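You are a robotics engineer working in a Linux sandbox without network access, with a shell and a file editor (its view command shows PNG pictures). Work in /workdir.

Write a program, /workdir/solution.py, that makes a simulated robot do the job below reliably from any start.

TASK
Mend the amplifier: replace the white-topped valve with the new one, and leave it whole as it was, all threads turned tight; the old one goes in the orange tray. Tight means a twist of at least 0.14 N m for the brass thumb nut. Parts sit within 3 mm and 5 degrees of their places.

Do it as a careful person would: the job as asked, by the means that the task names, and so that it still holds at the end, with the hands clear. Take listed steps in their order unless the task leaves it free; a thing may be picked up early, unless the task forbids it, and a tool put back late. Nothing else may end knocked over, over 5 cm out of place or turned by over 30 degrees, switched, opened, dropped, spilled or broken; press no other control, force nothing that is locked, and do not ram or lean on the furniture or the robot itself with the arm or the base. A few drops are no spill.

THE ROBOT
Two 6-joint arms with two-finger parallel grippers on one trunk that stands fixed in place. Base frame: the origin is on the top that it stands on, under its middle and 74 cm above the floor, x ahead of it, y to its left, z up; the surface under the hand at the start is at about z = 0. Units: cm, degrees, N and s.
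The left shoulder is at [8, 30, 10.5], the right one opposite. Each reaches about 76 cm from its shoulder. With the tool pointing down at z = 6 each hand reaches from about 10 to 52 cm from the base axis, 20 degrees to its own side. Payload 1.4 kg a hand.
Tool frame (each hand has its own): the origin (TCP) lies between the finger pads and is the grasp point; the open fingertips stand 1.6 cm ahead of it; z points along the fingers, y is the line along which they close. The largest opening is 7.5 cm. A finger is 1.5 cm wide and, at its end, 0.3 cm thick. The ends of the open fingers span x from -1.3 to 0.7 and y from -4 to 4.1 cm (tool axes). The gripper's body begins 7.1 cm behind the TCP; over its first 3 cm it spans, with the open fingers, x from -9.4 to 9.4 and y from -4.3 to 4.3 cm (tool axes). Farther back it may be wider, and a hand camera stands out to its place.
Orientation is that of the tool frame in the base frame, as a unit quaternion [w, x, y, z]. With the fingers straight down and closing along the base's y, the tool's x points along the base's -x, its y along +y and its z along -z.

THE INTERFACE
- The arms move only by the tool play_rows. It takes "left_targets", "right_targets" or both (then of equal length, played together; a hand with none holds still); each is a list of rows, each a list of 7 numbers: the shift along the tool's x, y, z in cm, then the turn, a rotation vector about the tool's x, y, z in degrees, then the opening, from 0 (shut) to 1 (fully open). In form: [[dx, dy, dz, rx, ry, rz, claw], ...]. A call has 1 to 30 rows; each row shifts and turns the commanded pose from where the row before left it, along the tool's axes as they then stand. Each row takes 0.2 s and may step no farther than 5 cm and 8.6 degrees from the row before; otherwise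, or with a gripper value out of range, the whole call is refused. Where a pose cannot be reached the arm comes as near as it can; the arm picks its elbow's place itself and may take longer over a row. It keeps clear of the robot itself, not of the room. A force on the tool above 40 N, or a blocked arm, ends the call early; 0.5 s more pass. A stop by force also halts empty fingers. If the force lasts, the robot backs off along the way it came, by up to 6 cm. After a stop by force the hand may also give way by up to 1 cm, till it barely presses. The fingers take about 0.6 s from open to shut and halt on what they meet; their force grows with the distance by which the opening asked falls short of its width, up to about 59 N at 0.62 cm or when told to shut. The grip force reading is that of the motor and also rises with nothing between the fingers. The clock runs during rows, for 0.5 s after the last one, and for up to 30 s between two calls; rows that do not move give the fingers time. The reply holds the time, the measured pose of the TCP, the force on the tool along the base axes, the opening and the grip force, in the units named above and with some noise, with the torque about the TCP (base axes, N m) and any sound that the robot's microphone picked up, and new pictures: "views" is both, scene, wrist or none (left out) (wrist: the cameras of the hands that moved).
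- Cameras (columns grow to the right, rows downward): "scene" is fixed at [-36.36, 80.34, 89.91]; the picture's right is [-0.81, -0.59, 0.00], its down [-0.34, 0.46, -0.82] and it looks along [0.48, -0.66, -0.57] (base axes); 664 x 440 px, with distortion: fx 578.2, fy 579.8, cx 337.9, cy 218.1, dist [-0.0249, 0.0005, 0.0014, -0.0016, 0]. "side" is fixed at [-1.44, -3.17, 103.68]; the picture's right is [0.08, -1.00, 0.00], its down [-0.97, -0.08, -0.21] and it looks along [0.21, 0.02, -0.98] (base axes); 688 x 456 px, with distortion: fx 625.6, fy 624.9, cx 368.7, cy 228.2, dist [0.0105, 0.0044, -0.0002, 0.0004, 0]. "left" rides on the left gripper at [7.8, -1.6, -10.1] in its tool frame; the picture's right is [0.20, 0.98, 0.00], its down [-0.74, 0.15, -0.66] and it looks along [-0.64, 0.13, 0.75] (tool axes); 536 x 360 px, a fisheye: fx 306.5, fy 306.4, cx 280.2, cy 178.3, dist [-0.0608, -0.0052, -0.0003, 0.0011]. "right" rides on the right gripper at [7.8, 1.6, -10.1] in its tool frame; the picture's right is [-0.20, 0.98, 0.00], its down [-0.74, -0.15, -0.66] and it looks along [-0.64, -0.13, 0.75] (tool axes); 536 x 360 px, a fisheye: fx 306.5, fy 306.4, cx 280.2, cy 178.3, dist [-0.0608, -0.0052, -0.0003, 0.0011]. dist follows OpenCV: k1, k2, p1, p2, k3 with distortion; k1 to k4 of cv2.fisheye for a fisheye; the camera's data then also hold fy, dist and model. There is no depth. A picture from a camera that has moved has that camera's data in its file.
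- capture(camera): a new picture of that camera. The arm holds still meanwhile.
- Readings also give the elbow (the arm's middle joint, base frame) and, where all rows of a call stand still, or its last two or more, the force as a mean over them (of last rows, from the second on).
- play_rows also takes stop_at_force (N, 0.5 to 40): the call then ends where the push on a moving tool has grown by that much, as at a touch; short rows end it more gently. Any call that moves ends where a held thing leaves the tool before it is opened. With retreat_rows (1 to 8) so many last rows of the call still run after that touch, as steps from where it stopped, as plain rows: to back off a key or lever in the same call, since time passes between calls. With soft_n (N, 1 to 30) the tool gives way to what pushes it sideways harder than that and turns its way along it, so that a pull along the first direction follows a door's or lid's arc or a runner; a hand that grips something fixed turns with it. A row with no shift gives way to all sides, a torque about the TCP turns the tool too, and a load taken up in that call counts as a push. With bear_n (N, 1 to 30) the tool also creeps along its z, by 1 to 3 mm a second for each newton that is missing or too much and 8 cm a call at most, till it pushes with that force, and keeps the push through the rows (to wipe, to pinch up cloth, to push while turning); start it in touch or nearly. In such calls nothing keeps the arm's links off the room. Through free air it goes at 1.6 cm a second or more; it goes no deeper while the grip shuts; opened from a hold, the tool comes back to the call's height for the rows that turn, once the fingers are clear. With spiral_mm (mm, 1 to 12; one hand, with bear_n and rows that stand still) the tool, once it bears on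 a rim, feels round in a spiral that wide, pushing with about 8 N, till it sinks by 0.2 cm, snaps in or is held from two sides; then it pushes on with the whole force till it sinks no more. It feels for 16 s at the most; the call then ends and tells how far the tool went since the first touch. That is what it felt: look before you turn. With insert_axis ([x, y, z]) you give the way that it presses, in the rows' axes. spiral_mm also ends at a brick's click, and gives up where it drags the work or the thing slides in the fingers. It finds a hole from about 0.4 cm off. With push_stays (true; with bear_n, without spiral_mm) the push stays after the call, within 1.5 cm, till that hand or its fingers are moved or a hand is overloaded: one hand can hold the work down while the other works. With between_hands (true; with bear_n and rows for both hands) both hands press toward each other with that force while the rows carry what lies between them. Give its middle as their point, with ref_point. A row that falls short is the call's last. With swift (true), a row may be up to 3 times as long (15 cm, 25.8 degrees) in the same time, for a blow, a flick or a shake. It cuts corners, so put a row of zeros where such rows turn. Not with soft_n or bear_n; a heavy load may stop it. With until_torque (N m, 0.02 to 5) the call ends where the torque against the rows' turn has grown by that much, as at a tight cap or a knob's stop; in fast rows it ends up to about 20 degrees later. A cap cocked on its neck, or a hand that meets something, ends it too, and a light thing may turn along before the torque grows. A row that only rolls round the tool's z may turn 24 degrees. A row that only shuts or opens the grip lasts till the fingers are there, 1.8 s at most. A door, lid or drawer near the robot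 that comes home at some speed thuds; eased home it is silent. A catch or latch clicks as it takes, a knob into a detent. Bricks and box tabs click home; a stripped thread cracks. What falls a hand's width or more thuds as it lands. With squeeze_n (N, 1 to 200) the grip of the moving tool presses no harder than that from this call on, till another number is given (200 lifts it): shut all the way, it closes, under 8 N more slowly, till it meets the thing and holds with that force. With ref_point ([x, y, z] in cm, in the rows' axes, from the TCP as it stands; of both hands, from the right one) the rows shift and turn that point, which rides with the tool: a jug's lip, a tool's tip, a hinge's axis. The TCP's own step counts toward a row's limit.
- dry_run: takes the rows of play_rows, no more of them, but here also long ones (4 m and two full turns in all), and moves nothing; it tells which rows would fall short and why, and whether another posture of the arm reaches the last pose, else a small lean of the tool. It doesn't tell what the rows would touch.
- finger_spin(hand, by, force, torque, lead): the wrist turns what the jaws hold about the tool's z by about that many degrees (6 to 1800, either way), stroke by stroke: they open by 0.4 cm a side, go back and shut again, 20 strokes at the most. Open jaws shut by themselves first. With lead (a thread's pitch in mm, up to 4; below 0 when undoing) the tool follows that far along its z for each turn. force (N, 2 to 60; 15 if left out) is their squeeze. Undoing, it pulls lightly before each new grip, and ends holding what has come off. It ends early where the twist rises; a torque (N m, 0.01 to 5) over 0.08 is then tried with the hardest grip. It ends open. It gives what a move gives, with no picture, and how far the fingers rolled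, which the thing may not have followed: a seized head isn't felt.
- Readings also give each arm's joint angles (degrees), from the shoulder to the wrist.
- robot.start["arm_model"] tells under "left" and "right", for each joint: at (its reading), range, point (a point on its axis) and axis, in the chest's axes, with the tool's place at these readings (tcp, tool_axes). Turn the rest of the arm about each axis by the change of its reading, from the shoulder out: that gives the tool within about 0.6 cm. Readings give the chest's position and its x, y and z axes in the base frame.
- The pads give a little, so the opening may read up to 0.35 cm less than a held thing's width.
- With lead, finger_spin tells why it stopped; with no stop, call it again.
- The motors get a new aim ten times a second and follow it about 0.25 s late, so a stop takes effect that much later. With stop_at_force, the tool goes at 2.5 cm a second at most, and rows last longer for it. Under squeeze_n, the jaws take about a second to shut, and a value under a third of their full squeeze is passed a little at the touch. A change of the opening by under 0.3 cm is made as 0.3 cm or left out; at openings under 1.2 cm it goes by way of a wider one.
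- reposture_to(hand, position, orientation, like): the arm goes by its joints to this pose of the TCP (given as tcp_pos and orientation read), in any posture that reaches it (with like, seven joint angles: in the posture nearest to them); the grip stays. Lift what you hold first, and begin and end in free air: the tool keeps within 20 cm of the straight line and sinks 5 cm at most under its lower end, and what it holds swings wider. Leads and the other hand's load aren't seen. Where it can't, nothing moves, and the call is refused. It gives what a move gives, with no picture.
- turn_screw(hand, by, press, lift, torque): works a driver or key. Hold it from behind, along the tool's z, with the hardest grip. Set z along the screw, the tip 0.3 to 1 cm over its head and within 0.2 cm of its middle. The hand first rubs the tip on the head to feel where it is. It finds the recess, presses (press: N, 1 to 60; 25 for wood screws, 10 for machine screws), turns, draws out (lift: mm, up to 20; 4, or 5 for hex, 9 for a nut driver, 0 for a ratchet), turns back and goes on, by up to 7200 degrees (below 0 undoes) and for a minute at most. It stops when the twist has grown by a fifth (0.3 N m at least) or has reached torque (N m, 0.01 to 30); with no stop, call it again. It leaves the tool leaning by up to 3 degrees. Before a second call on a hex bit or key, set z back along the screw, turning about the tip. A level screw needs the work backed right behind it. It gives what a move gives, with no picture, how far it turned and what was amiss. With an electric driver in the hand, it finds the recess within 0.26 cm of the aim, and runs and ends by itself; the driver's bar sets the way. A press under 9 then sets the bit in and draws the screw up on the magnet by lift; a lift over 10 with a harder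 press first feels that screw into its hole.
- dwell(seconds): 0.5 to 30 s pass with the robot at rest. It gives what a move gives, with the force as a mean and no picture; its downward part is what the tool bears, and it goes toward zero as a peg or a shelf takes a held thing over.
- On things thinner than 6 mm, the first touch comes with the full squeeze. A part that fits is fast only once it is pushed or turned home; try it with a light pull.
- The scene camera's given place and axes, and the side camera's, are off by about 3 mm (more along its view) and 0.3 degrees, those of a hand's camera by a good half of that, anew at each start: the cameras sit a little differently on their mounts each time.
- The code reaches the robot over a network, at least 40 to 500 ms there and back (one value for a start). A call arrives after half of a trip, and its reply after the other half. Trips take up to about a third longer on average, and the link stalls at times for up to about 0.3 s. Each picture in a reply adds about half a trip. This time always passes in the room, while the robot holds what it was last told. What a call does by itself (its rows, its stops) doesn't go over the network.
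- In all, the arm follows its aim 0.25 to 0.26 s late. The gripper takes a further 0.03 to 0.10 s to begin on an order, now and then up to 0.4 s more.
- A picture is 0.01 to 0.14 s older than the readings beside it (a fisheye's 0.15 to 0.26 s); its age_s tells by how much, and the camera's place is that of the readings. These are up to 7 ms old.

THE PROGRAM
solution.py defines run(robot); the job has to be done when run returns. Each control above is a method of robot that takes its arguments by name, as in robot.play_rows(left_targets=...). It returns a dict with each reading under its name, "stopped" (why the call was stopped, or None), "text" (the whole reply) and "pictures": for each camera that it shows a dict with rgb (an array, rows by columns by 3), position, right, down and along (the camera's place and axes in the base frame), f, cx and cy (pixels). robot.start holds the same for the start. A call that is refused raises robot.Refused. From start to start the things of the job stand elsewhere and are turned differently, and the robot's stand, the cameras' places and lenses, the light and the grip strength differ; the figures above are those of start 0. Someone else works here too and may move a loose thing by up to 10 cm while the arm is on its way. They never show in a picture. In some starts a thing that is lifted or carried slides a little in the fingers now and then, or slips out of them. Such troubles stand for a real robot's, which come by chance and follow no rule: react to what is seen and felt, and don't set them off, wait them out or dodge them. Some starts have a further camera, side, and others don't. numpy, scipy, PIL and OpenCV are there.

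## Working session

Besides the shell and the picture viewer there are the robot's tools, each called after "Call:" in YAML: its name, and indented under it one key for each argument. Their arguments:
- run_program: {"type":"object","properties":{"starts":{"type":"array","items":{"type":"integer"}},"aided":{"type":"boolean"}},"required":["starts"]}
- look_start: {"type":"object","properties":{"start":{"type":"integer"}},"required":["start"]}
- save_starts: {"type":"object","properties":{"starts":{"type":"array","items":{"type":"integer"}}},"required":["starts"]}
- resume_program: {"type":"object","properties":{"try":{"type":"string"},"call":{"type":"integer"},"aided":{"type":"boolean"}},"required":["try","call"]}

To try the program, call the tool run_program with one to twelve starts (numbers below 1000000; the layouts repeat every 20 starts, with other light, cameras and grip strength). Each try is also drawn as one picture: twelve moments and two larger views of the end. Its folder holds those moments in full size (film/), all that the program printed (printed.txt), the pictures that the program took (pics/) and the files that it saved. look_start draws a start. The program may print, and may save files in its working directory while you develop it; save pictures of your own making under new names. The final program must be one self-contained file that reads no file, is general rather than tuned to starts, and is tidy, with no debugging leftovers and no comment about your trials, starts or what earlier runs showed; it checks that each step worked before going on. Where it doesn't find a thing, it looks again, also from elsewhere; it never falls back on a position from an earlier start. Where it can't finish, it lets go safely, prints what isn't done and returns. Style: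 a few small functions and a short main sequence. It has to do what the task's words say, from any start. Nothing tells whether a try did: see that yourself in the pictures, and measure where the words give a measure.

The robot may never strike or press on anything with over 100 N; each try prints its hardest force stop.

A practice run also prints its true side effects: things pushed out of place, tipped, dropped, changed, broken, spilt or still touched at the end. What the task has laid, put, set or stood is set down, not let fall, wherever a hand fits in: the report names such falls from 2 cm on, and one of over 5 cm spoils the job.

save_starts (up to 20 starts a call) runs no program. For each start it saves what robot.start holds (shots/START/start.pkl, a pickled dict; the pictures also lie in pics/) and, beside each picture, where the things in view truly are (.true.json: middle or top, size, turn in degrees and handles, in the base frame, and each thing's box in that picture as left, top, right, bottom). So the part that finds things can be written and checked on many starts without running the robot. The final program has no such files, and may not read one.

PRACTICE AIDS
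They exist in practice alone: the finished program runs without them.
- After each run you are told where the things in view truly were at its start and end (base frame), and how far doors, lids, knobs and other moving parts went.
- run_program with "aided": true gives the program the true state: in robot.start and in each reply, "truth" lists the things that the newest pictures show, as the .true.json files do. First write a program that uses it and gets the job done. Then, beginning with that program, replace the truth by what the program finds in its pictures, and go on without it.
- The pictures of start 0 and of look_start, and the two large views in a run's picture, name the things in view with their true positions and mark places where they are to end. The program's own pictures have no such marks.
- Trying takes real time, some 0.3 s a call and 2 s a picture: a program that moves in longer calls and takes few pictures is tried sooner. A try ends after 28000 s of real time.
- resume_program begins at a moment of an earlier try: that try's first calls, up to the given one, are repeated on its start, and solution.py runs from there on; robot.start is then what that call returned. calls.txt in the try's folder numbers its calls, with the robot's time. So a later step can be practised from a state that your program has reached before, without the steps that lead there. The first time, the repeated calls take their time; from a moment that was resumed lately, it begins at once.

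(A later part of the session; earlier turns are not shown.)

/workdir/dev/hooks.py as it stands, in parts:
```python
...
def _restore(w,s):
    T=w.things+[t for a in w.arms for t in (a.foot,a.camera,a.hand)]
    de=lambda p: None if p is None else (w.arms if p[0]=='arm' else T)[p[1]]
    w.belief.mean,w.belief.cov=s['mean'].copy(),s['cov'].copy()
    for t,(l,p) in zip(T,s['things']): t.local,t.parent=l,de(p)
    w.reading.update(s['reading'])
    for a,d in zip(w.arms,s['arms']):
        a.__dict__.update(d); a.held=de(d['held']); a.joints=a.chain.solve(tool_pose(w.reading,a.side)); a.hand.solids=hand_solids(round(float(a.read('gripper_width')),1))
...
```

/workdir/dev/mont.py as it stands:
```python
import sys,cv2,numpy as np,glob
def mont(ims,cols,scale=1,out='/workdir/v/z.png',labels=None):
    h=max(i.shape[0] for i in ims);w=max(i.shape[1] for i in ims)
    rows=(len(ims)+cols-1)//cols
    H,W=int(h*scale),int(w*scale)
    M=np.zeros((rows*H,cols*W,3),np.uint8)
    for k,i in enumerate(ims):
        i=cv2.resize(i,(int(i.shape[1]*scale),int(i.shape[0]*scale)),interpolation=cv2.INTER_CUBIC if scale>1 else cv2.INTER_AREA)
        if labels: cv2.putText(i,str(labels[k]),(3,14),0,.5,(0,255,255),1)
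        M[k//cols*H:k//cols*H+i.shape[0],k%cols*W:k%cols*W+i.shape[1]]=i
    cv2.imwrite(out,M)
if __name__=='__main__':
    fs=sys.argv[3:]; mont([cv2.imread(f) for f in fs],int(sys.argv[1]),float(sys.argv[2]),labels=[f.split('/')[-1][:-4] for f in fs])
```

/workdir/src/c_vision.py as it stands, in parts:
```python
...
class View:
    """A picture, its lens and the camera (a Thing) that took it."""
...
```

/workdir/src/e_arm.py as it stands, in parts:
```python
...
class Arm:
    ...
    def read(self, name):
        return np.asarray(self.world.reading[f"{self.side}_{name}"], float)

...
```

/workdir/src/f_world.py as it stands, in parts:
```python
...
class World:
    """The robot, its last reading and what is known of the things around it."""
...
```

```bash
cd /workdir; for f in lib hooks show build fake ba; do echo "#### $f"; cat dev/$f.py; done
```

```text
#### lib
import glob,pickle,sys,time
sys.path.insert(0,'/workdir/dev')
for f in sorted(glob.glob('/workdir/src/[a-y]*.py')): exec(compile(open(f).read(),f,'exec'))
from mont import mont
np.set_printoptions(precision=2, suppress=True, linewidth=200)
def rpose(r,h):
    w,x,y,z=r[h+'_orientation']; return pose(r[h+'_tcp_pos'],Rotation.from_quat([x,y,z,w]).as_matrix())
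def cpose(p): return pose(p['position'],Rotation.from_matrix(np.array([p['right'],p['down'],p['along']]).T).as_matrix())
def amp_truth(tr):
    g=[t for t in tr if t['name']=='valve amplifier'][0]; yaw=g['yaw']
    n=[np.array(t['centre']) for t in tr if t['name']=='brass thumb nut' and abs(t['centre'][2]-15.5)<.15]
    if len(n)==2:
        d=n[0]-n[1]; y=np.degrees(np.arctan2(d[1],d[0])); yaw=yaw+np.clip((y-yaw+90)%180-90,-.5,.5)
    return pose([*g['centre'][:2],0],[0,0,yaw])@pose((0,-3.2,0))
def draw(rgb,uv,good,s=2,crop=None):
    im=(255*(np.clip(rgb[:,:,::-1],0,255)/255.)**.75).astype(np.uint8); o=np.zeros(2)
    if crop is not None:
        x0,y0,x1,y1=map(int,crop); im=im[y0:y1,x0:x1]; o=np.array([x0,y0])
    im=cv2.resize(im,None,fx=s,fy=s,interpolation=cv2.INTER_CUBIC)
    for p,g in zip(uv,good): cv2.circle(im,tuple(np.round(((p-o+.5)*s-.5)*8).astype(int).tolist()),7,(0,255,0) if g else (255,0,255),-1,cv2.LINE_AA,3)
    return im
def overlay(view,s=2,crop=None):
    o,miss,trust=view.last
    return draw(view.rgb,o.pixels(),(abs(miss)<1)&(trust>.2),s,crop)
#### hooks
# ---- DEV hooks
import pickle, traceback
np.set_printoptions(precision=2, suppress=True, linewidth=200)
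LOG=[dict(n=0)]; NCALL=[0]; OUT=open('log.txt','w')
def P(*a):
    print(*a,file=OUT,flush=True)
def _notes(r): return [l for l in r['text'].split('\n') if not l.startswith(('left_','right_','chest','time')) and 'joints allow' not in l and l not in('taken','')]
def _state(w):
    T=w.things+[t for a in w.arms for t in (a.foot,a.camera,a.hand)]
    ref=lambda p: None if p is None else ('arm',w.arms.index(p)) if p in w.arms else ('thing',T.index(p))
    return dict(mean=w.belief.mean.copy(),cov=w.belief.cov.astype(np.float64),things=[(t.local,ref(t.parent)) for t in T],
        arms=[dict(aim=a.aim,command=a.command,bias=a.bias,opening=a.opening,adrift=a.adrift,held=ref(a.held)) for a in w.arms],
        reading={k:v for k,v in w.reading.items() if k not in('pictures','arm_model')})
def _restore(w,s):
    T=w.things+[t for a in w.arms for t in (a.foot,a.camera,a.hand)]
    de=lambda p: None if p is None else (w.arms if p[0]=='arm' else T)[p[1]]
    w.belief.mean,w.belief.cov=s['mean'].copy(),s['cov'].copy()
    for t,(l,p) in zip(T,s['things']): t.local,t.parent=l,de(p)
    w.reading.update(s['reading'])
    for a,d in zip(w.arms,s['arms']):
        a.__dict__.update(d); a.held=de(d['held']); a.joints=a.chain.solve(tool_pose(w.reading,a.side)); a.hand.solids=hand_solids(round(float(a.read('gripper_width')),1))
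def _trace(w,control,args,r):
    NCALL[0]+=1
    LOG.append(dict(n=NCALL[0],control=control,args=args,reply={k:v for k,v in r.items() if k!='arm_model'}))
    n=_notes(r)
    if n or r['stopped']: P('  #%d'%NCALL[0],control,r.get('time'),n or r['stopped'])
def _note(w,view,things,sh,ln):
    res=list(zip(sh,ln)); arm=view.camera.parent
    LOG[-1].setdefault('fits',[]).append(dict(state=_state(w),things=[w.things.index(t) if t in w.things else -1 for t in things],res=res,
        uv=view.last[0].pixels().astype(np.float32) if hasattr(view,'last') else np.zeros((0,2)),good=((abs(view.last[1])<1)&(view.last[2]>.2)) if hasattr(view,'last') else []))
    P('  #%d look'%NCALL[0],arm.side[0] if arm else '-',' '.join('%s %.2f/%d'%(t.name.split()[-1][:5],*x) for t,x in zip(things,res)))
World.say=lambda w,*a:P(*a); World.trace=_trace; World.note=_note
def checkpoint(w,name):
    P('== checkpoint',name,'call',NCALL[0],'t',w.reading['time'])
    st={k:v for k,v in w.robot.start.items()} if 'START' not in globals() else START
    st=dict(st,pictures={c:{k:v for k,v in p.items() if k!='rgb'} for c,p in st['pictures'].items()})
    pickle.dump(dict(state=_state(w),start=st,n=NCALL[0],clutter=w.clutter),open('ck_%s.pkl'%name,'wb'))
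def resumed(robot):
    global START
    import base64,zlib
    ck=pickle.loads(zlib.decompress(base64.b64decode(CKPT))); START=ck['start']
    class R: start=START
    w=World(R); w.robot=robot; _restore(w,ck['state']); w.clutter=ck['clutter']; w.reading.update(robot.start); NCALL[0]=ck['n']
    return w
def truth(w,name): return [t for t in w.reading.get('truth',[]) if t['name']==name and 'centre' in t]
def tshow(w,name): P('   truth',name,[(t['centre'],t['yaw'],t['tilt']) for t in truth(w,name)])
_run=run
def run(robot):
    try: _run(robot)
    except Exception: P(traceback.format_exc()); print(traceback.format_exc()[-400:])
    finally: pickle.dump(LOG,open('log.pkl','wb'))
#### show
"""show.py run cols scale crop|- call numbers... (suffix r: raw)"""
from lib import *
L={e['n']:e for e in pickle.load(open(glob.glob(f'/workdir/runs/{sys.argv[1]}/log.pkl')[0],'rb'))}
crop=None if sys.argv[4]=='-' else eval(sys.argv[4]); ims=[]
for n in sys.argv[5:]:
    e=L[int(n.rstrip('r'))]; p=list(e['reply']['pictures'].values())[0]; f=e.get('fits',[dict(uv=[],good=[])])[-1]
    ims.append(draw(p['rgb'],[] if n.endswith('r') else f['uv'],f['good'],float(sys.argv[3]),crop))
mont(ims,int(sys.argv[2]),labels=sys.argv[5:])
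#### build
"""build.py [experiment.py] [checkpoint.pkl] | build.py final"""
import sys,glob,base64,zlib,pickle
a=sys.argv[1:]
src=''.join(open(f).read() for f in sorted(glob.glob('/workdir/src/[a-z]_*.py')))
if a==['final']:
    src=''.join(l for l in src.splitlines(True) if '# DEV' not in l).rstrip()+'\n'
else:
    for x in a:
        if x.endswith('.py'): src+=open(x).read()+'\n'
        else: src+='CKPT=%r\n'%base64.b64encode(zlib.compress(open(x,'rb').read())); print('resume at call',pickle.load(open(x,'rb'))['n'])
    src+=open('/workdir/dev/hooks.py').read()
compile(src,'s','exec'); open('/workdir/solution.py','w').write(src)
#### fake
"""fake.py start: runs solution.py on a kinematic stand-in (no vision, no physics)"""
import sys,os,json,glob,pickle,time
os.makedirs('/tmp/fake',exist_ok=True); os.chdir('/tmp/fake')
exec(compile(open('/workdir/solution.py').read(),'/workdir/solution.py','exec'))
def all_truth(n):
    out={}
    for m in (n,(n+20)%40):
        for f in glob.glob(f'/workdir/shots/{m}/pics/*.true.json'):
            j=json.load(open(f))
            for t in (j if isinstance(j,list) else j.get('things',[])):
                if 'centre' in t: out[t['name'],tuple(t['centre'])]=t
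    return list(out.values())
class Fake:
    class Refused(Exception): pass
    def __init__(s,n):
        s.start=pickle.load(open(f'/workdir/shots/{n}/start.pkl','rb')); s.start['truth']=all_truth(n); s.t=0
        s.cmd={h:tool_pose(s.start,h) for h in ('left','right')}; s.ch={h:Chain(s.start,h) for h in s.cmd}; s.q={h:s.ch[h].solve(s.cmd[h]) for h in s.cmd}; s.w={h:7.5 for h in s.cmd}; s.thick={h:0 for h in s.cmd}
    def resume(s):
        import base64,zlib
        st=pickle.loads(zlib.decompress(base64.b64decode(CKPT)))['state']; s.start.update(st['reading'])
        for h,a in zip(s.cmd,st['arms']): s.cmd[h]=a['command']; s.q[h]=s.ch[h].solve(tool_pose(s.start,h)); s.w[h]=s.start[h+'_gripper_width']
    def reply(s):
        r=dict(time=round(s.t,1),stopped=None,text='',pictures={})
        for h in s.cmd:
            T=s.ch[h].tool(s.q[h]); r[h+'_tcp_pos']=T[:3,3].tolist(); r[h+'_orientation']=np.roll(Rotation.from_matrix(T[:3,:3]).as_quat(),1).tolist(); r[h+'_gripper_width']=s.w[h]
        return r
    def play_rows(s,**k):
        for h in s.cmd:
            rows=k.get(h+'_targets',[]); assert len(rows)<=30
            for r in rows:
                f=3 if k.get('swift') else 1; assert norm(np.array(r[:3]))<=5*f and norm(np.array(r[3:6]))<=8.6*f and 0<=r[6]<=1,r
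                s.cmd[h]=s.cmd[h]@pose(r[:3],r[3:6]); c=s.ch[h].solve(s.cmd[h]); s.q[h]=np.clip(s.q[h],c-FRICTION,c+FRICTION); s.w[h]=r[6]*7.5 or s.thick[h]; s.t+=.2
        s.t+=.7; return s.reply()
    def dwell(s,seconds): return s.reply()
    def reposture_to(s,**k): return s.reply()
    def capture(s,camera): return dict(stopped=None,text='',pictures={camera:s.start['pictures'][camera]})
def _match(w,view,things):
    for t in things: w.belief.forget(t.block,np.zeros(6))
    return list(things)
World.match=_match
_clamp=clamp
def clamp(arm,thing): arm.world.robot.thick[arm.side]=thing.width-.1; _clamp(arm,thing)
_stroke=stroke
def stroke(arm,nut,grips,rise): _stroke(arm,nut,grips,rise); nut.local[2,3]=np.clip(nut.local[2,3]+rise,14.8,15.4)
if __name__=='__main__':
    t=time.time(); r=Fake(int(sys.argv[1])); 'CKPT' in globals() and r.resume(); run(r); print(''.join(open('log.txt').readlines()[-int(sys.argv[2]):]),'sim %.0f cpu %.0f calls %d'%(r.t,time.time()-t,NCALL[0]))
#### ba
from lib import *
from scipy.spatial import cKDTree
def support(s,n): return (s.ends.reshape(-1,3)@n.T).max(0)
def bundle(items,models,g,names,reaches=(8,6,4,3,2,2,2)):
    """items: dict(view,things,scene,kinds,b); models(g)->dict kind->solids. Adjusts g and each item's belief mean."""
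    for reach in reaches:
        M=models(g); Mp=[models({**g,k:g[k]+.01}) for k in names]
        A=np.eye(len(names))*5; r=np.zeros(len(names)); back=[]; tot=[]
        for it in items:
            b=it['b']
            for t,k in it['kinds']: t.solids=M[k]
            kind={t:k for t,k in it['kinds']}
            v=it['view']; o=Outline(v,it['things'],it['scene'])
            free=np.unique(v.camera.blocks()+[i for t in it['things'] for i in t.blocks()])
            uv,J=o.jacobian(b.mean,free); H=np.einsum('ni,nik->nk',o.out,J); miss,trust=o.edges(uv,reach)
            r0=v.rays(uv); r1=v.rays(uv+o.out); n=unit(np.cross(r0,v.rays(uv+o.out[:,::-1]*[1,-1]))); sc=np.sum(n*r1,1); n*=np.sign(sc)[:,None]
            Hg=np.zeros((len(uv),len(names)))
            for k,t in enumerate(it['things']):
                C=inv(t.pose())@v.camera.pose()
                for si,s in enumerate(t.solids):
                    m=(o.solid==s)&(o.owner==k)
                    if not m.any(): continue
                    nn=n[m]@C[:3,:3].T; px=1/(abs(sc[m])*norm(o.points[m]-C[:3,3]))
                    for j in range(len(names)):
                        s2=Mp[j][kind[t]][si]
                        if s2.ends.shape==s.ends.shape and np.allclose(s2.ends,s.ends): continue
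                        p2=s2.outline(C[:3,3],.03)[0]; near=cKDTree(unit(p2-C[:3,3])).query(unit(o.points[m]-C[:3,3]))[1]
                        Hg[m,j]=np.clip(np.sum((p2[near]-o.points[m])*nn,1)*100,-2,2)*px
            w=trust/(1+(miss/(reach/3))**2)**2; Pi=inv(b.cov[np.ix_(free,free)])
            Hxx=(H.T*w)@H+Pi; Hxg=(H.T*w)@Hg; rx=(H.T*w)@miss-Pi@b.mean[free]
            A+=(Hg.T*w)@Hg-Hxg.T@np.linalg.solve(Hxx,Hxg); r+=(Hg.T*w)@miss-Hxg.T@np.linalg.solve(Hxx,rx); back.append((b,free,Hxx,Hxg,rx)); tot.append(np.mean((abs(miss)<.7)&(trust>.2)))
        d=np.linalg.solve(A,r)
        for k,x in zip(names,d): g[k]+=x
        for b,free,Hxx,Hxg,rx in back: b.mean[free]+=np.linalg.solve(Hxx,rx-Hxg@d)
    print('inl %.2f'%np.mean(tot),{k:round(float(g[k]),3) for k in names})
```

```bash
cd /workdir; ls runs/015_start16; cat runs/015_start16/log.txt | cut -c1-260 | head -120
```

```text
calls.txt
ck_pulled.pkl
film
film.png
log.pkl
log.txt
pics
printed.txt
solution.py
-2.5538733271655794e-15
  #308 look l ampli 0.66/421 valve 0.65/68 valve 0.54/84 valve 0.75/48
  #310 look r valve 0.00/0 valve 0.79/52 valve 0.56/109 ampli 0.82/210
  #314 look r valve 0.55/49 valve 0.57/136 valve 0.73/105 ampli 0.72/300
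pull #317 t 536 tcp [ 0.01 -0.49 11.87] yaw -89.9 q3 65.4 F [-3.2 -4.8 -6.1] M [ 0.1  -0.13  0.  ] w 2.84 21.9
[([27.7, -0.4, 8.0], 0), ([24.5, -0.4, 8.8], 0)]
pull #319 t 537 tcp [-0.05 -0.61 11.92] yaw -89.8 q3 65.5 F [-0.7 -3.5 -7. ] M [ 0.16 -0.08  0.07] w 2.84 22.3
[([27.7, -0.4, 8.0], 0), ([24.5, -0.4, 8.8], 0)]
pull #321 t 539 tcp [ 0.01 -0.43 11.91] yaw -90.1 q3 65.4 F [-2.5 -4.  -8.7] M [ 0.14 -0.15 -0.04] w 2.84 21.9
[([27.7, -0.4, 8.0], 0), ([24.5, -0.4, 8.8], 0)]
pull #323 t 541 tcp [-0.06 -0.57 12.  ] yaw -89.6 q3 66.3 F [ -1.4  -4.8 -12.2] M [ 0.21 -0.1   0.02] w 2.84 21.5
[([27.7, -0.4, 8.0], 0), ([24.5, -0.4, 8.9], 1)]
pull #325 t 544 tcp [-0.09 -0.53 12.24] yaw -90.1 q3 67.1 F [ 0.7 -0.6 -8.8] M [0.23 0.02 0.16] w 2.84 21.9
[([27.7, -0.4, 8.0], 0), ([24.5, -0.4, 9.1], 1)]
  #327 play_rows 546.3 ['heard: pop']
pull #327 t 546 tcp [-0.12 -0.37 13.21] yaw -90.1 q3 69.2 F [ 0.3  1.2 -3.7] M [ 0.15 -0.02 -0.06] w 2.84 21.5
[([27.7, -0.4, 8.0], 0), ([24.5, -0.3, 10.1], 1)]
pull #329 t 548 tcp [-0.05 -0.59 13.75] yaw -89.8 q3 69.7 F [ 0.9  0.7 -3.1] M [ 0.11  0.   -0.02] w 2.84 21.9
[([27.7, -0.4, 8.0], 0), ([24.5, -0.5, 10.6], 0)]
pull #331 t 550 tcp [ 0.13 -0.34 14.03] yaw -90.0 q3 70.4 F [-3.1 -4.  -5.1] M [ 0.09 -0.09 -0.08] w 2.84 22.2
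[([27.7, -0.4, 8.0], 0), ([24.6, -0.5, 11.0], 1)]
  #334 look r valve 0.00/0 valve 0.64/73 valve 0.62/110 ampli 0.82/226
  #335 look l ampli 0.64/429 valve 0.71/68 valve 0.80/45 valve 0.27/83
  #335 look l ampli 0.65/429 valve 0.72/68 valve 0.80/45
== checkpoint pulled call 335 t 550.9
  #336 look l ampli 0.64/429 valve 0.72/68 valve 0.80/45 valve 0.27/83
  #336 look l ampli 0.63/429 valve 0.72/68 valve 0.82/45
  #337 look r valve 0.00/0 valve 0.64/55 valve 0.59/110 ampli 0.84/224
   line up [-0.02 -0.06  1.89] [-0.27 -0.01  0.26]
  #342 look l ampli 0.61/422 valve 0.66/68 valve 0.84/45 valve 0.22/79
  #342 look l ampli 0.62/424 valve 0.66/68 valve 0.84/45
  #343 look r valve 0.85/20 valve 0.45/143 valve 0.68/115 ampli 0.77/277
   line up [ 0.16 -0.03 -0.09] [-0.02 -0.47 -0.07]
  #352 look l ampli 0.65/424 valve 0.72/68 valve 0.78/45 valve 0.36/83
  #352 look l ampli 0.65/424 valve 0.72/68 valve 0.76/45
  #353 look r valve 0.82/22 valve 0.45/143 valve 0.66/116 ampli 0.75/283
   line up [-0.05 -0.   -0.01] [ 0.1  -0.14 -0.05]
  #355 look r valve 0.39/56 valve 0.51/134 valve 0.68/117 ampli 0.71/303
  #355 look r valve 0.49/134 valve 0.70/117 ampli 0.72/302
 lowered [ 0.04 -0.05  1.1 ] [-0.33  0.19 -0.24] [2.  3.8 4.6]
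push #356 t 567 tcp [-0.06 -0.73 12.89] yaw -90.0 q3 66.9 F [3.5 4.6 6.1] M [-0.1   0.14  0.04] w 2.82 21.9
   truth white-topped valve [([24.4, -0.4, 9.8], -89.0, 1)]
push #358 t 568 tcp [-0.   -0.69 12.84] yaw -90.0 q3 66.5 F [2.6 6.2 8.6] M [-0.12  0.14 -0.01] w 2.82 21.4
   truth white-topped valve [([24.4, -0.5, 9.8], -89.0, 1)]
push #360 t 570 tcp [-0.03 -0.77 12.47] yaw -90.1 q3 65.4 F [2.1 2.4 6.3] M [-0.08  0.16  0.03] w 2.82 21.8
   truth white-topped valve [([24.4, -0.5, 9.4], -89.0, 1)]
push #362 t 572 tcp [ 0.06 -0.7  12.43] yaw -90.2 q3 64.9 F [0.5 0.9 6. ] M [-0.09  0.04  0.04] w 2.82 22.0
   truth white-topped valve [([24.4, -0.5, 9.4], -89.0, 1)]
push #364 t 574 tcp [ 0.   -0.82 12.38] yaw -90.0 q3 64.5 F [1.2 2.  8. ] M [-0.18  0.17  0.02] w 2.82 21.7
   truth white-topped valve [([24.4, -0.5, 9.4], -89.0, 1)]
push #366 t 576 tcp [ 0.11 -0.7  12.33] yaw -90.4 q3 64.1 F [ 1.6  2.7 10.3] M [-0.23  0.08 -0.02] w 2.82 21.5
   truth white-topped valve [([24.4, -0.5, 9.4], -89.0, 2)]
push #368 t 579 tcp [ 0.04 -0.91 12.29] yaw -90.2 q3 63.7 F [ 1.8  0.4 10.8] M [-0.18  0.12  0.04] w 2.82 22.2
   truth white-topped valve [([24.4, -0.5, 9.3], -89.0, 2)]
push #370 t 582 tcp [ 0.17 -0.76 12.27] yaw -90.7 q3 63.2 F [-0.9  0.1 11. ] M [-0.17  0.04 -0.03] w 2.82 22.0
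   truth white-topped valve [([24.4, -0.6, 9.3], -89.0, 2)]
  #373 look l ampli 0.68/427 valve 0.69/68 valve 0.78/45 valve 0.27/71
  #373 look l ampli 0.69/428 valve 0.69/68 valve 0.78/45
  #374 look r valve 0.00/0 valve 0.60/80 valve 0.65/108 ampli 0.79/227
   line up [0.16 0.04 2.48] [-0.56  0.3  -0.27]
  #382 look l ampli 0.66/421 valve 0.69/68 valve 0.80/45 valve 0.29/78
  #382 look l ampli 0.66/421 valve 0.72/68 valve 0.80/45
  #383 look r valve 0.71/28 valve 0.45/143 valve 0.64/116 ampli 0.78/286
  #383 look r valve 0.71/28 valve 0.65/116 ampli 0.78/286
Traceback (most recent call last):
  File "solution.py", line 1031, in run
    try: _run(robot)
         ~~~~^^^^^^^
  File "solution.py", line 976, in run
    lower_onto(R,pose((0,0,SEAT_Z),(0,0,-90)),1.4,.7,[L] if i<2 else []); z=R.tool()
    ~~~~~~~~~~^^^^^^^^^^^^^^^^^^^^^^^^^^^^^^^^^^^^^^^^^^^^^^^^^^^^^^^^^^
  File "solution.py", line 877, in lower_onto
    line_up(arm, pose(aside) @ raised(seat, rim + 0.25), eyes)
    ~~~~~~~^^^^^^^^^^^^^^^^^^^^^^^^^^^^^^^^^^^^^^^^^^^^^^^^^^^
  File "solution.py", line 863, in line_up
    world.confirm(arm, thing)
    ~~~~~~~~~~~~~^^^^^^^^^^^^
  File "solution.py", line 765, in confirm
    raise Failed(f"the {thing.name} is not where it was")
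<run_path>.Failed: the valve is not where it was
```

```bash
cd /workdir/dev; python3 show.py '015*' 2 1.7 - 310 314 335 343
```

```text
(no output)
```

View /workdir/v/z.png

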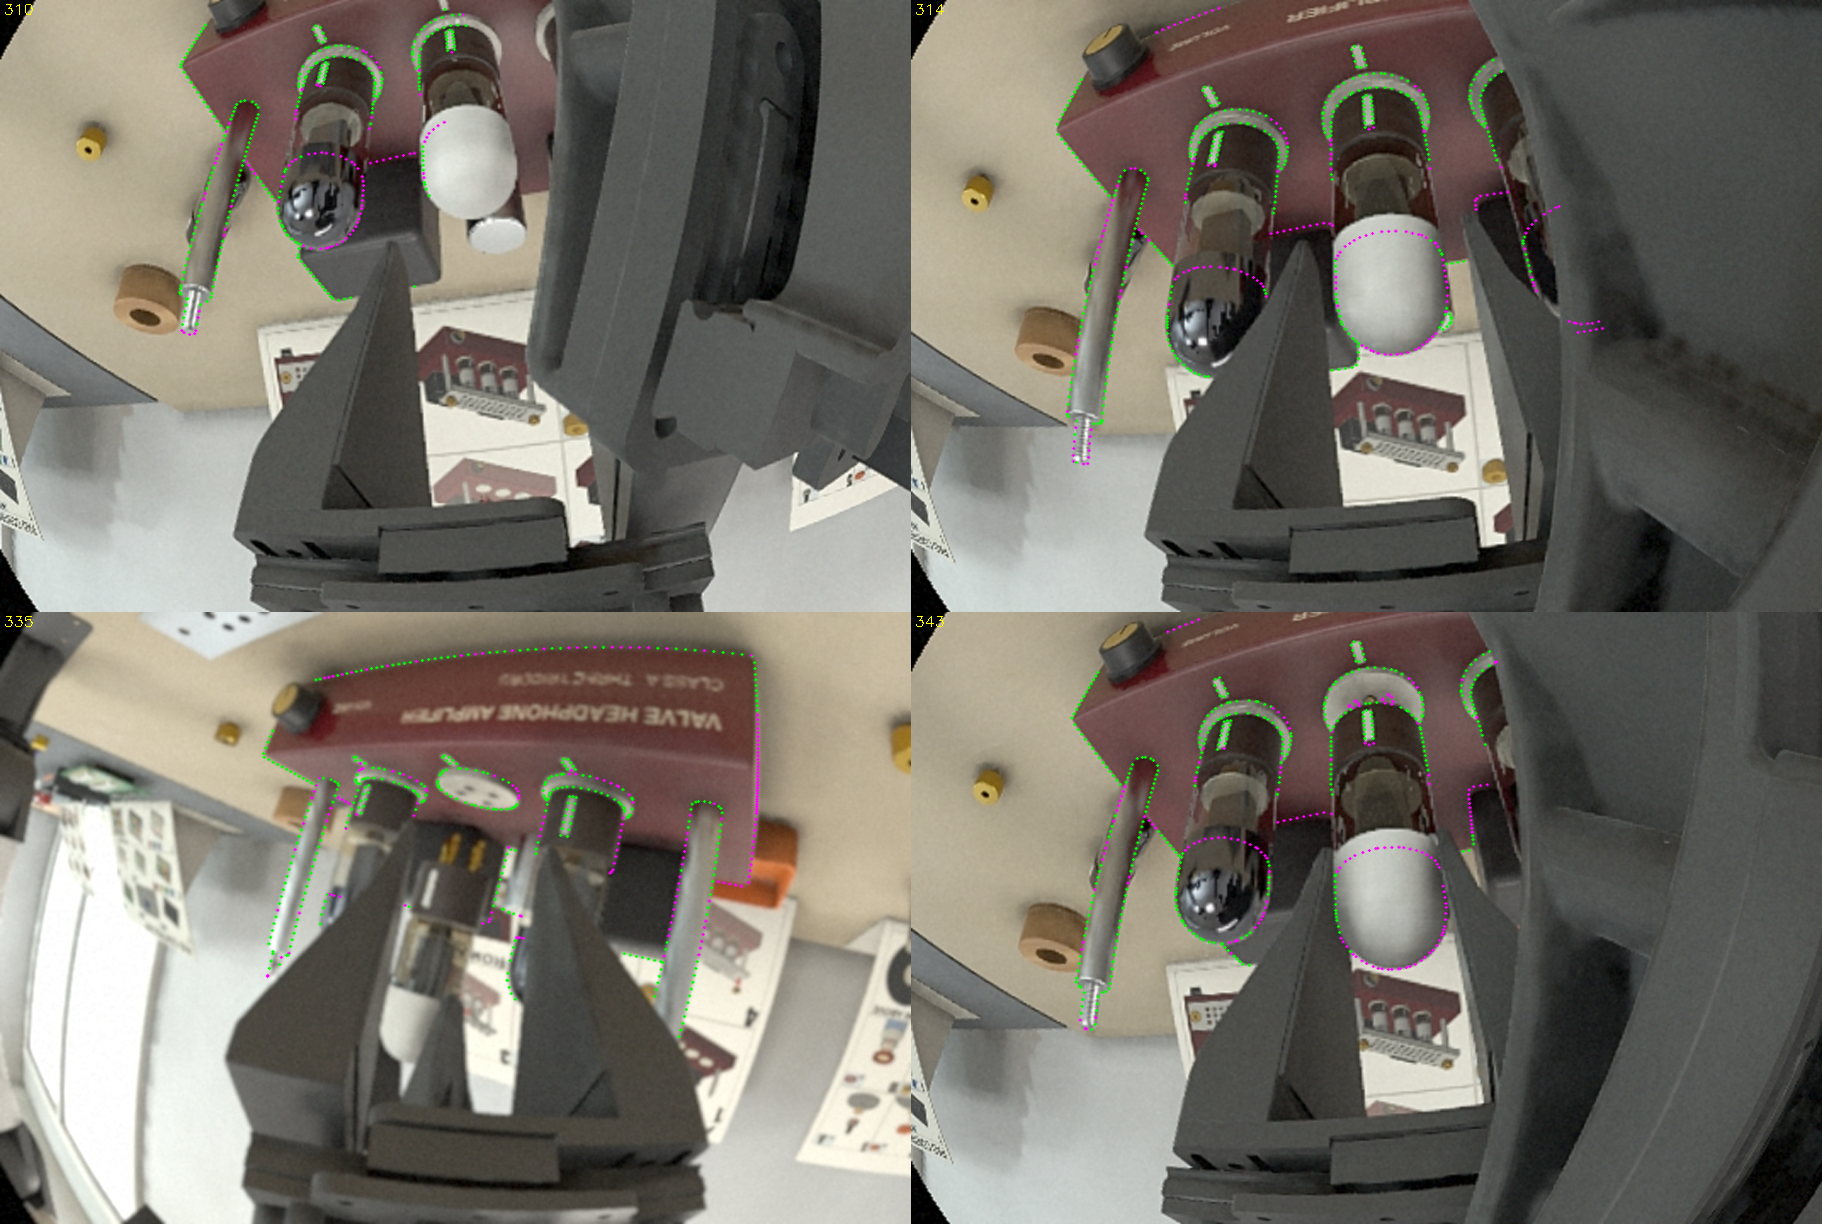

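```bash
cd /workdir/dev; python3 show.py '015*' 3 4 200,60,340,280 335r 342r 352r; cp ../v/z.png ../v/z1.png;  python3 show.py '015*' 3 4 210,0,350,220 334r 343r 374r; python3 -c "
import cv2,numpy as np
a=cv2.imread('/workdir/v/z1.png');b=cv2.imread('/workdir/v/z.png');cv2.imwrite('/workdir/v/z.png',np.vstack([a,b]))"
```

```text
(no output)
```

View /workdir/v/z.png

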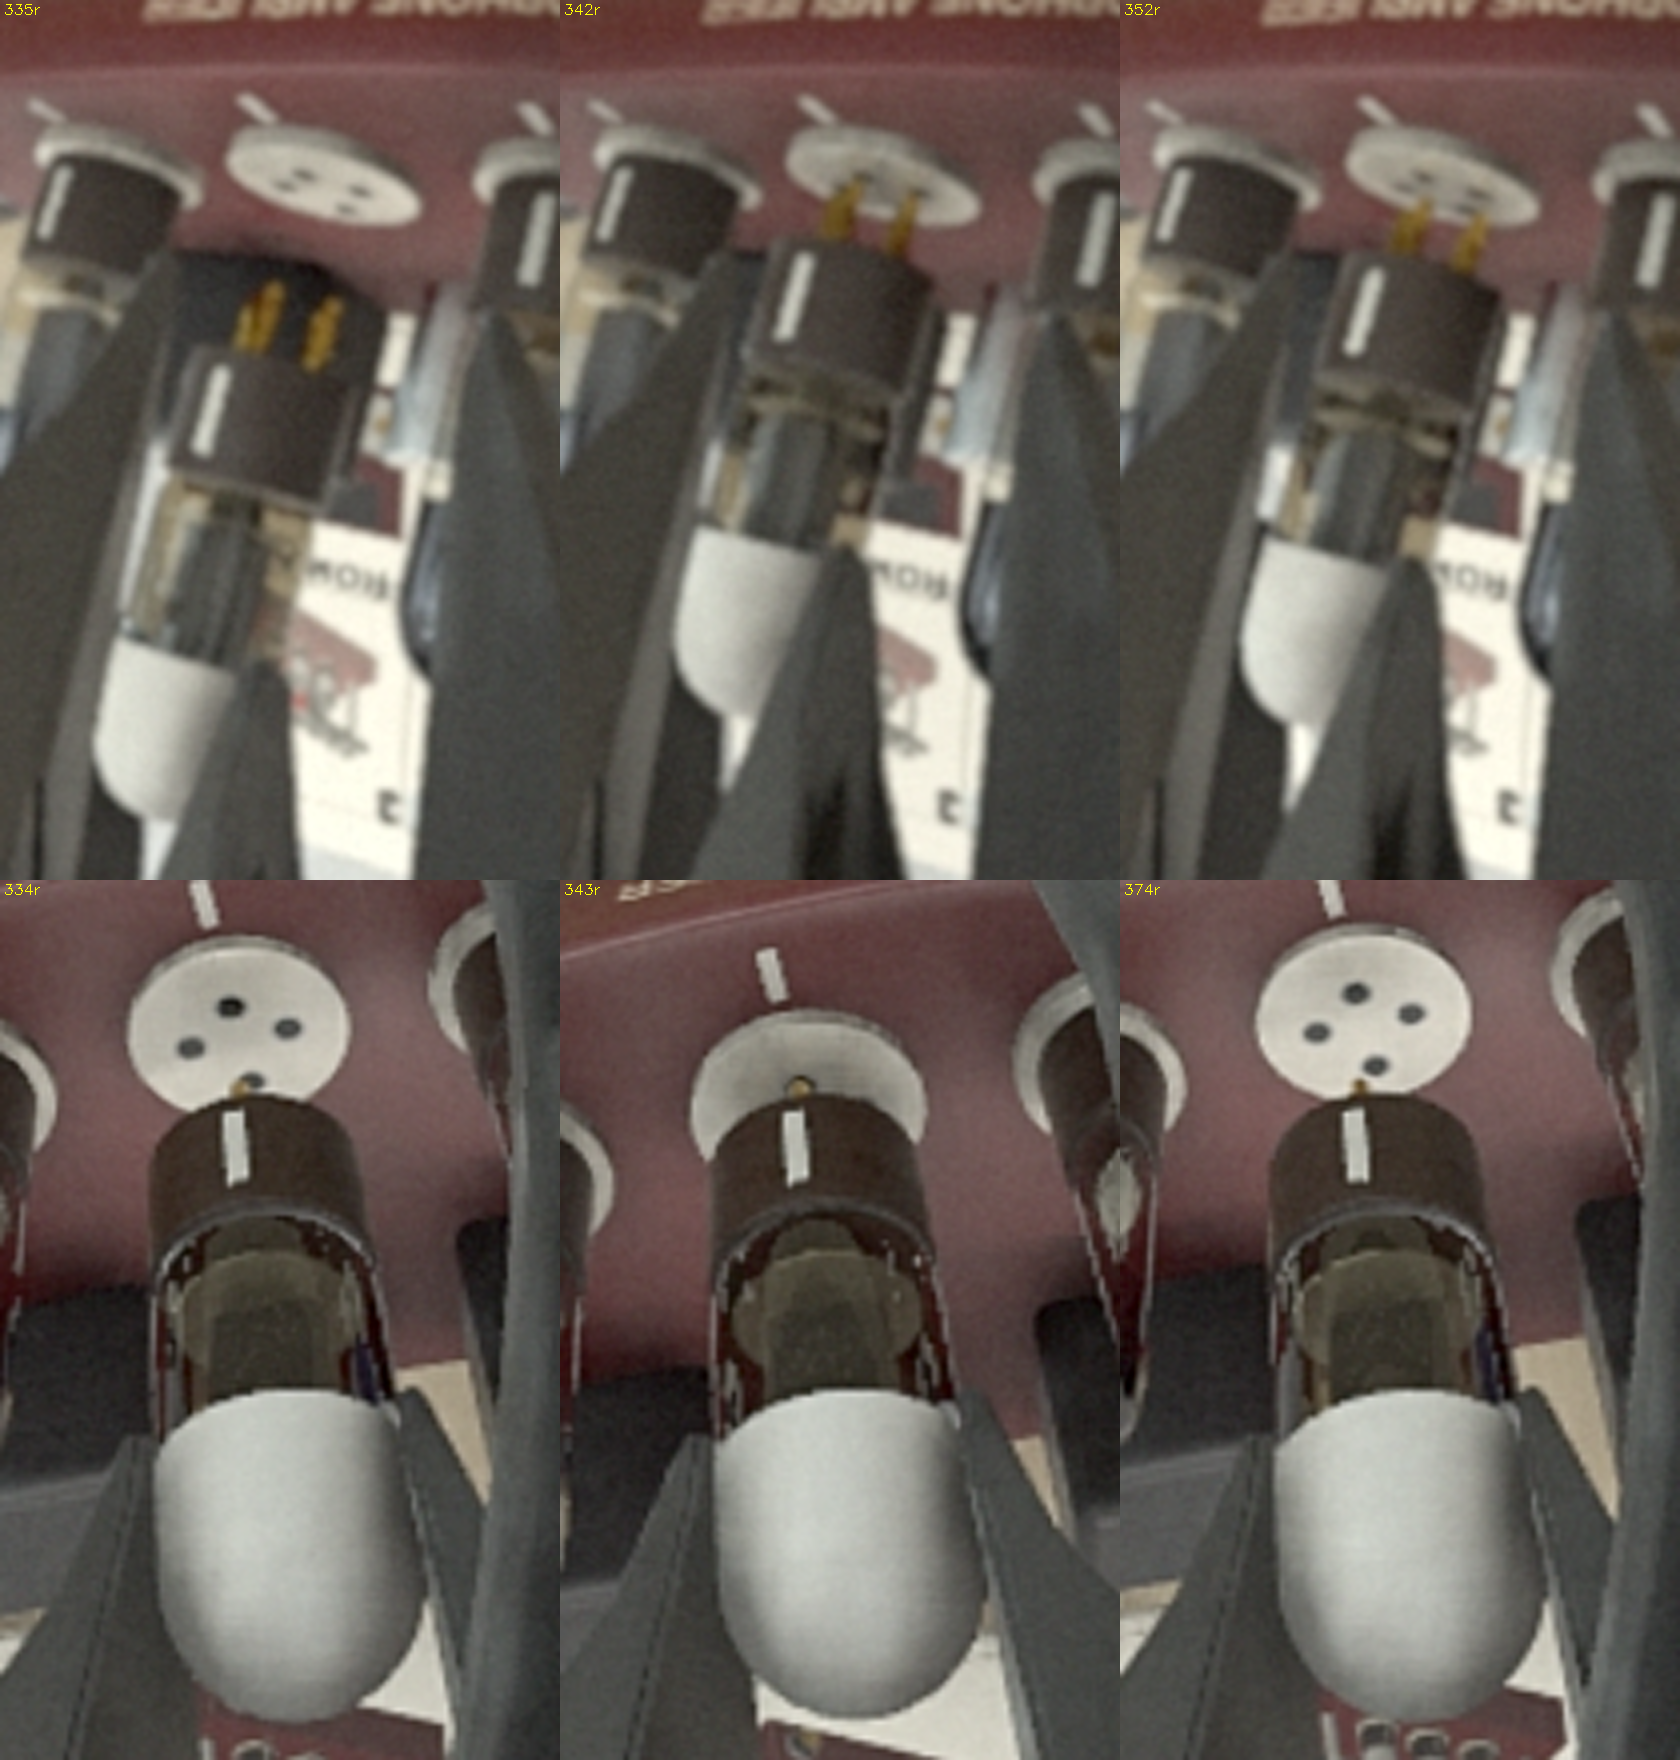

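```bash
cd /workdir/dev; cat geo.py | head -45; cat > rp.py <<'E'
"""helpers to replay logged looks offline"""
from lib import *
import os
def run(robot): pass
_cwd=os.getcwd(); os.makedirs('/tmp/rp',exist_ok=True); os.chdir('/tmp/rp')
exec(open('/workdir/dev/hooks.py').read()); os.chdir(_cwd)
def load(run):
    d=glob.glob(f'/workdir/runs/{run}')[0]; n=int(d.split('start')[-1])
    L={e['n']:e for e in pickle.load(open(d+'/log.pkl','rb'))}
    return L,(L[0].get('start') or pickle.load(open(f'/workdir/shots/{n}/start.pkl','rb')))
def world_at(L,start,n,k=-1):
    class R: pass
    R.start=start; w=World(R); e=L[n]; _restore(w,e['fits'][k]['state'])
    side,p=list(e['reply']['pictures'].items())[0]; a=w.arms[side=='right']
    return w,a,View(p,a.camera)
E
```

```text
from lib import *
G0=dict(cx=11.5,cy0=-3.8,cy1=10.2,cz0=0.4,cz1=5.0,tx=5.8,tw=2.8,ty=6.8,td=2.2,tz=10.5,kr=1.25,ky=6.9,kz=10.5,pr=.5,sr=1.85,sz=5.4,my0=-3.1,my1=-2.2,mw=.1,gx=11,gy=2.6,hx=1.4,hy=1.2,hr=.3,nr=1.03,nz=16.3,nh=.3,br=1.5)
def models(g):
    g=type('G',(),g)
    amp=[Solid(box((-g.cx,g.cx),(g.cy0,g.cy1),(g.cz0,g.cz1),.1),'maroon'),Solid(rod(g.kr,5,g.kz,0,g.ky),'metal',seen=False),Solid(rod(g.kr,g.kz,g.kz+.01,0,g.ky),'metal'),Solid(box((7.6,9.8),(-5.6,-3.8),(1.6,3.8)),'black',seen=False)]
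    for s in (-1,1):
        amp+=[Solid(box((s*g.tx-g.tw,s*g.tx+g.tw),(g.ty-g.td,g.ty+g.td),(g.cz1,g.tz),.2),'black'),Solid(rod(g.pr,5,14.6,s*9.7,0,12),'metal')]
    for x in (-5,0,5):
        amp+=[Solid(rod(g.sr,g.cz1,g.sz,x),'white'),Solid(box((x-g.mw,x+g.mw),(g.my0,g.my1),(g.cz1,g.cz1+.02)),'white'),Solid(rod(g.br,g.sz,7.8,x),'brown'),Solid(rod(1.4,7.8,13.3,x),'brown',seen=False)]
    guard=[Solid(box((-g.gx,g.gx),(-g.gy,g.gy),(14.6,14.8)),'metal')]+[Solid(box((-g.gx,g.gx),(s*g.gy,s*(g.gy-.2)),(13.4,14.7)),'metal') for s in (-1,1)]
    guard+=[Solid(rod(g.hr,14.8,14.81,i*g.hx,j*g.hy,10),'hole') for i in range(-5,6) for j in (-1,0,1)]
    for s in (-1,1): guard+=[Solid(rod(g.nr,14.8,g.nz,s*9.7),'brass'),Solid(rod(g.nh,g.nz,g.nz+.01,s*9.7,0,10),'hole')]
    return amp,guard
class FArm:
    def __init__(s,start,h,b):
        s.chain=Chain(start,h); s.block=b.add(np.full(6,2.)); s.play=b.add(np.full(6,.5)); s.b=b
    def pose(s,x=None):
        x=s.b.mean if x is None else x
        return s.chain.tool(s.q+x[s.block]+x[s.play])
    def blocks(s): return [*s.block,*s.play]
def finger(sg,w):
    P=np.array([(.5,0,1.75),(.5,.3,1.75),(-.7,0,1.9),(-.7,.3,1.9),(1,0,-6.5),(1,2.7,-6.5),(-4.9,0,-3.5),(-4.9,1.5,-3.5),(-5,0,-7),(-5,2.7,-7),(1,2.9,-5.5)])
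    return Solid((P+[0,w/2,0])*[1,sg,1],'black',seen=False)
def dataset(runs,g=G0,verbose=True):
    out=[]
    for run in runs:
        L=pickle.load(open(f'/workdir/runs/{run}/log.pkl','rb')); st=pickle.load(open(f"/workdir/shots/{run.split('start')[1]}/start.pkl",'rb'))
        b=Belief(); A,Gd=models(g); amp=Thing('amp',A,b); guard=Thing('guard',Gd,b); guard.put(np.eye(4),[.03,.03,0,0,0,.1],amp)
        arms={h:FArm(st,h,b) for h in ('left','right')}; cams={}
        hand=Thing('hand',[finger(-1,7.5),finger(1,7.5),Solid(box((-9.4,1),(-6,6),(-9.3,-6.6)),'black',seen=False)],b)
        for h in arms: cams[h]=Thing(h,[],b); cams[h].put(inv(rpose(st,h))@cpose(st['pictures'][h]),np.full(6,.18),arms[h])
        for n,k,r,h,c in L:
            if h not in r['pictures'] or r[h+'_gripper_width']<7.3 or abs(r[h+'_tcp_pos'][1])>28: continue
            a=arms[h]; a.q=a.chain.solve(rpose(r,h)); b.forget(a.play,np.full(6,.7)); amp.put(amp_truth(r['truth']),[.04,.04,0,0,0,.2]); hand.put(np.eye(4),parent=a)
            v=View(r['pictures'][h],cams[h]); t=time.time(); ql=fit(v,[amp,guard],[amp,guard,hand],b)
            if verbose: print(h[0],np.array(ql).ravel(),'%.1fs'%(time.time()-t),b.mean[a.block]+b.mean[a.play],a.q.round())
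            out.append(dict(run=run,h=h,pic=r['pictures'][h],C=inv(amp.pose())@cams[h].pose(),M=cams[h].local,A=amp.local,q=a.q,ql=ql,im=overlay(v,2,(100,0,460,300)),chain=a.chain))
    return out
if __name__=='__main__':
    D=dataset(['003_start0','003_start13']); pickle.dump([{k:v for k,v in d.items() if k!='chain'} for d in D],open('/tmp/D.pkl','wb'))
    mont([D[i]['im'] for i in (2,5,13,14,21,27)],3,.9)
```

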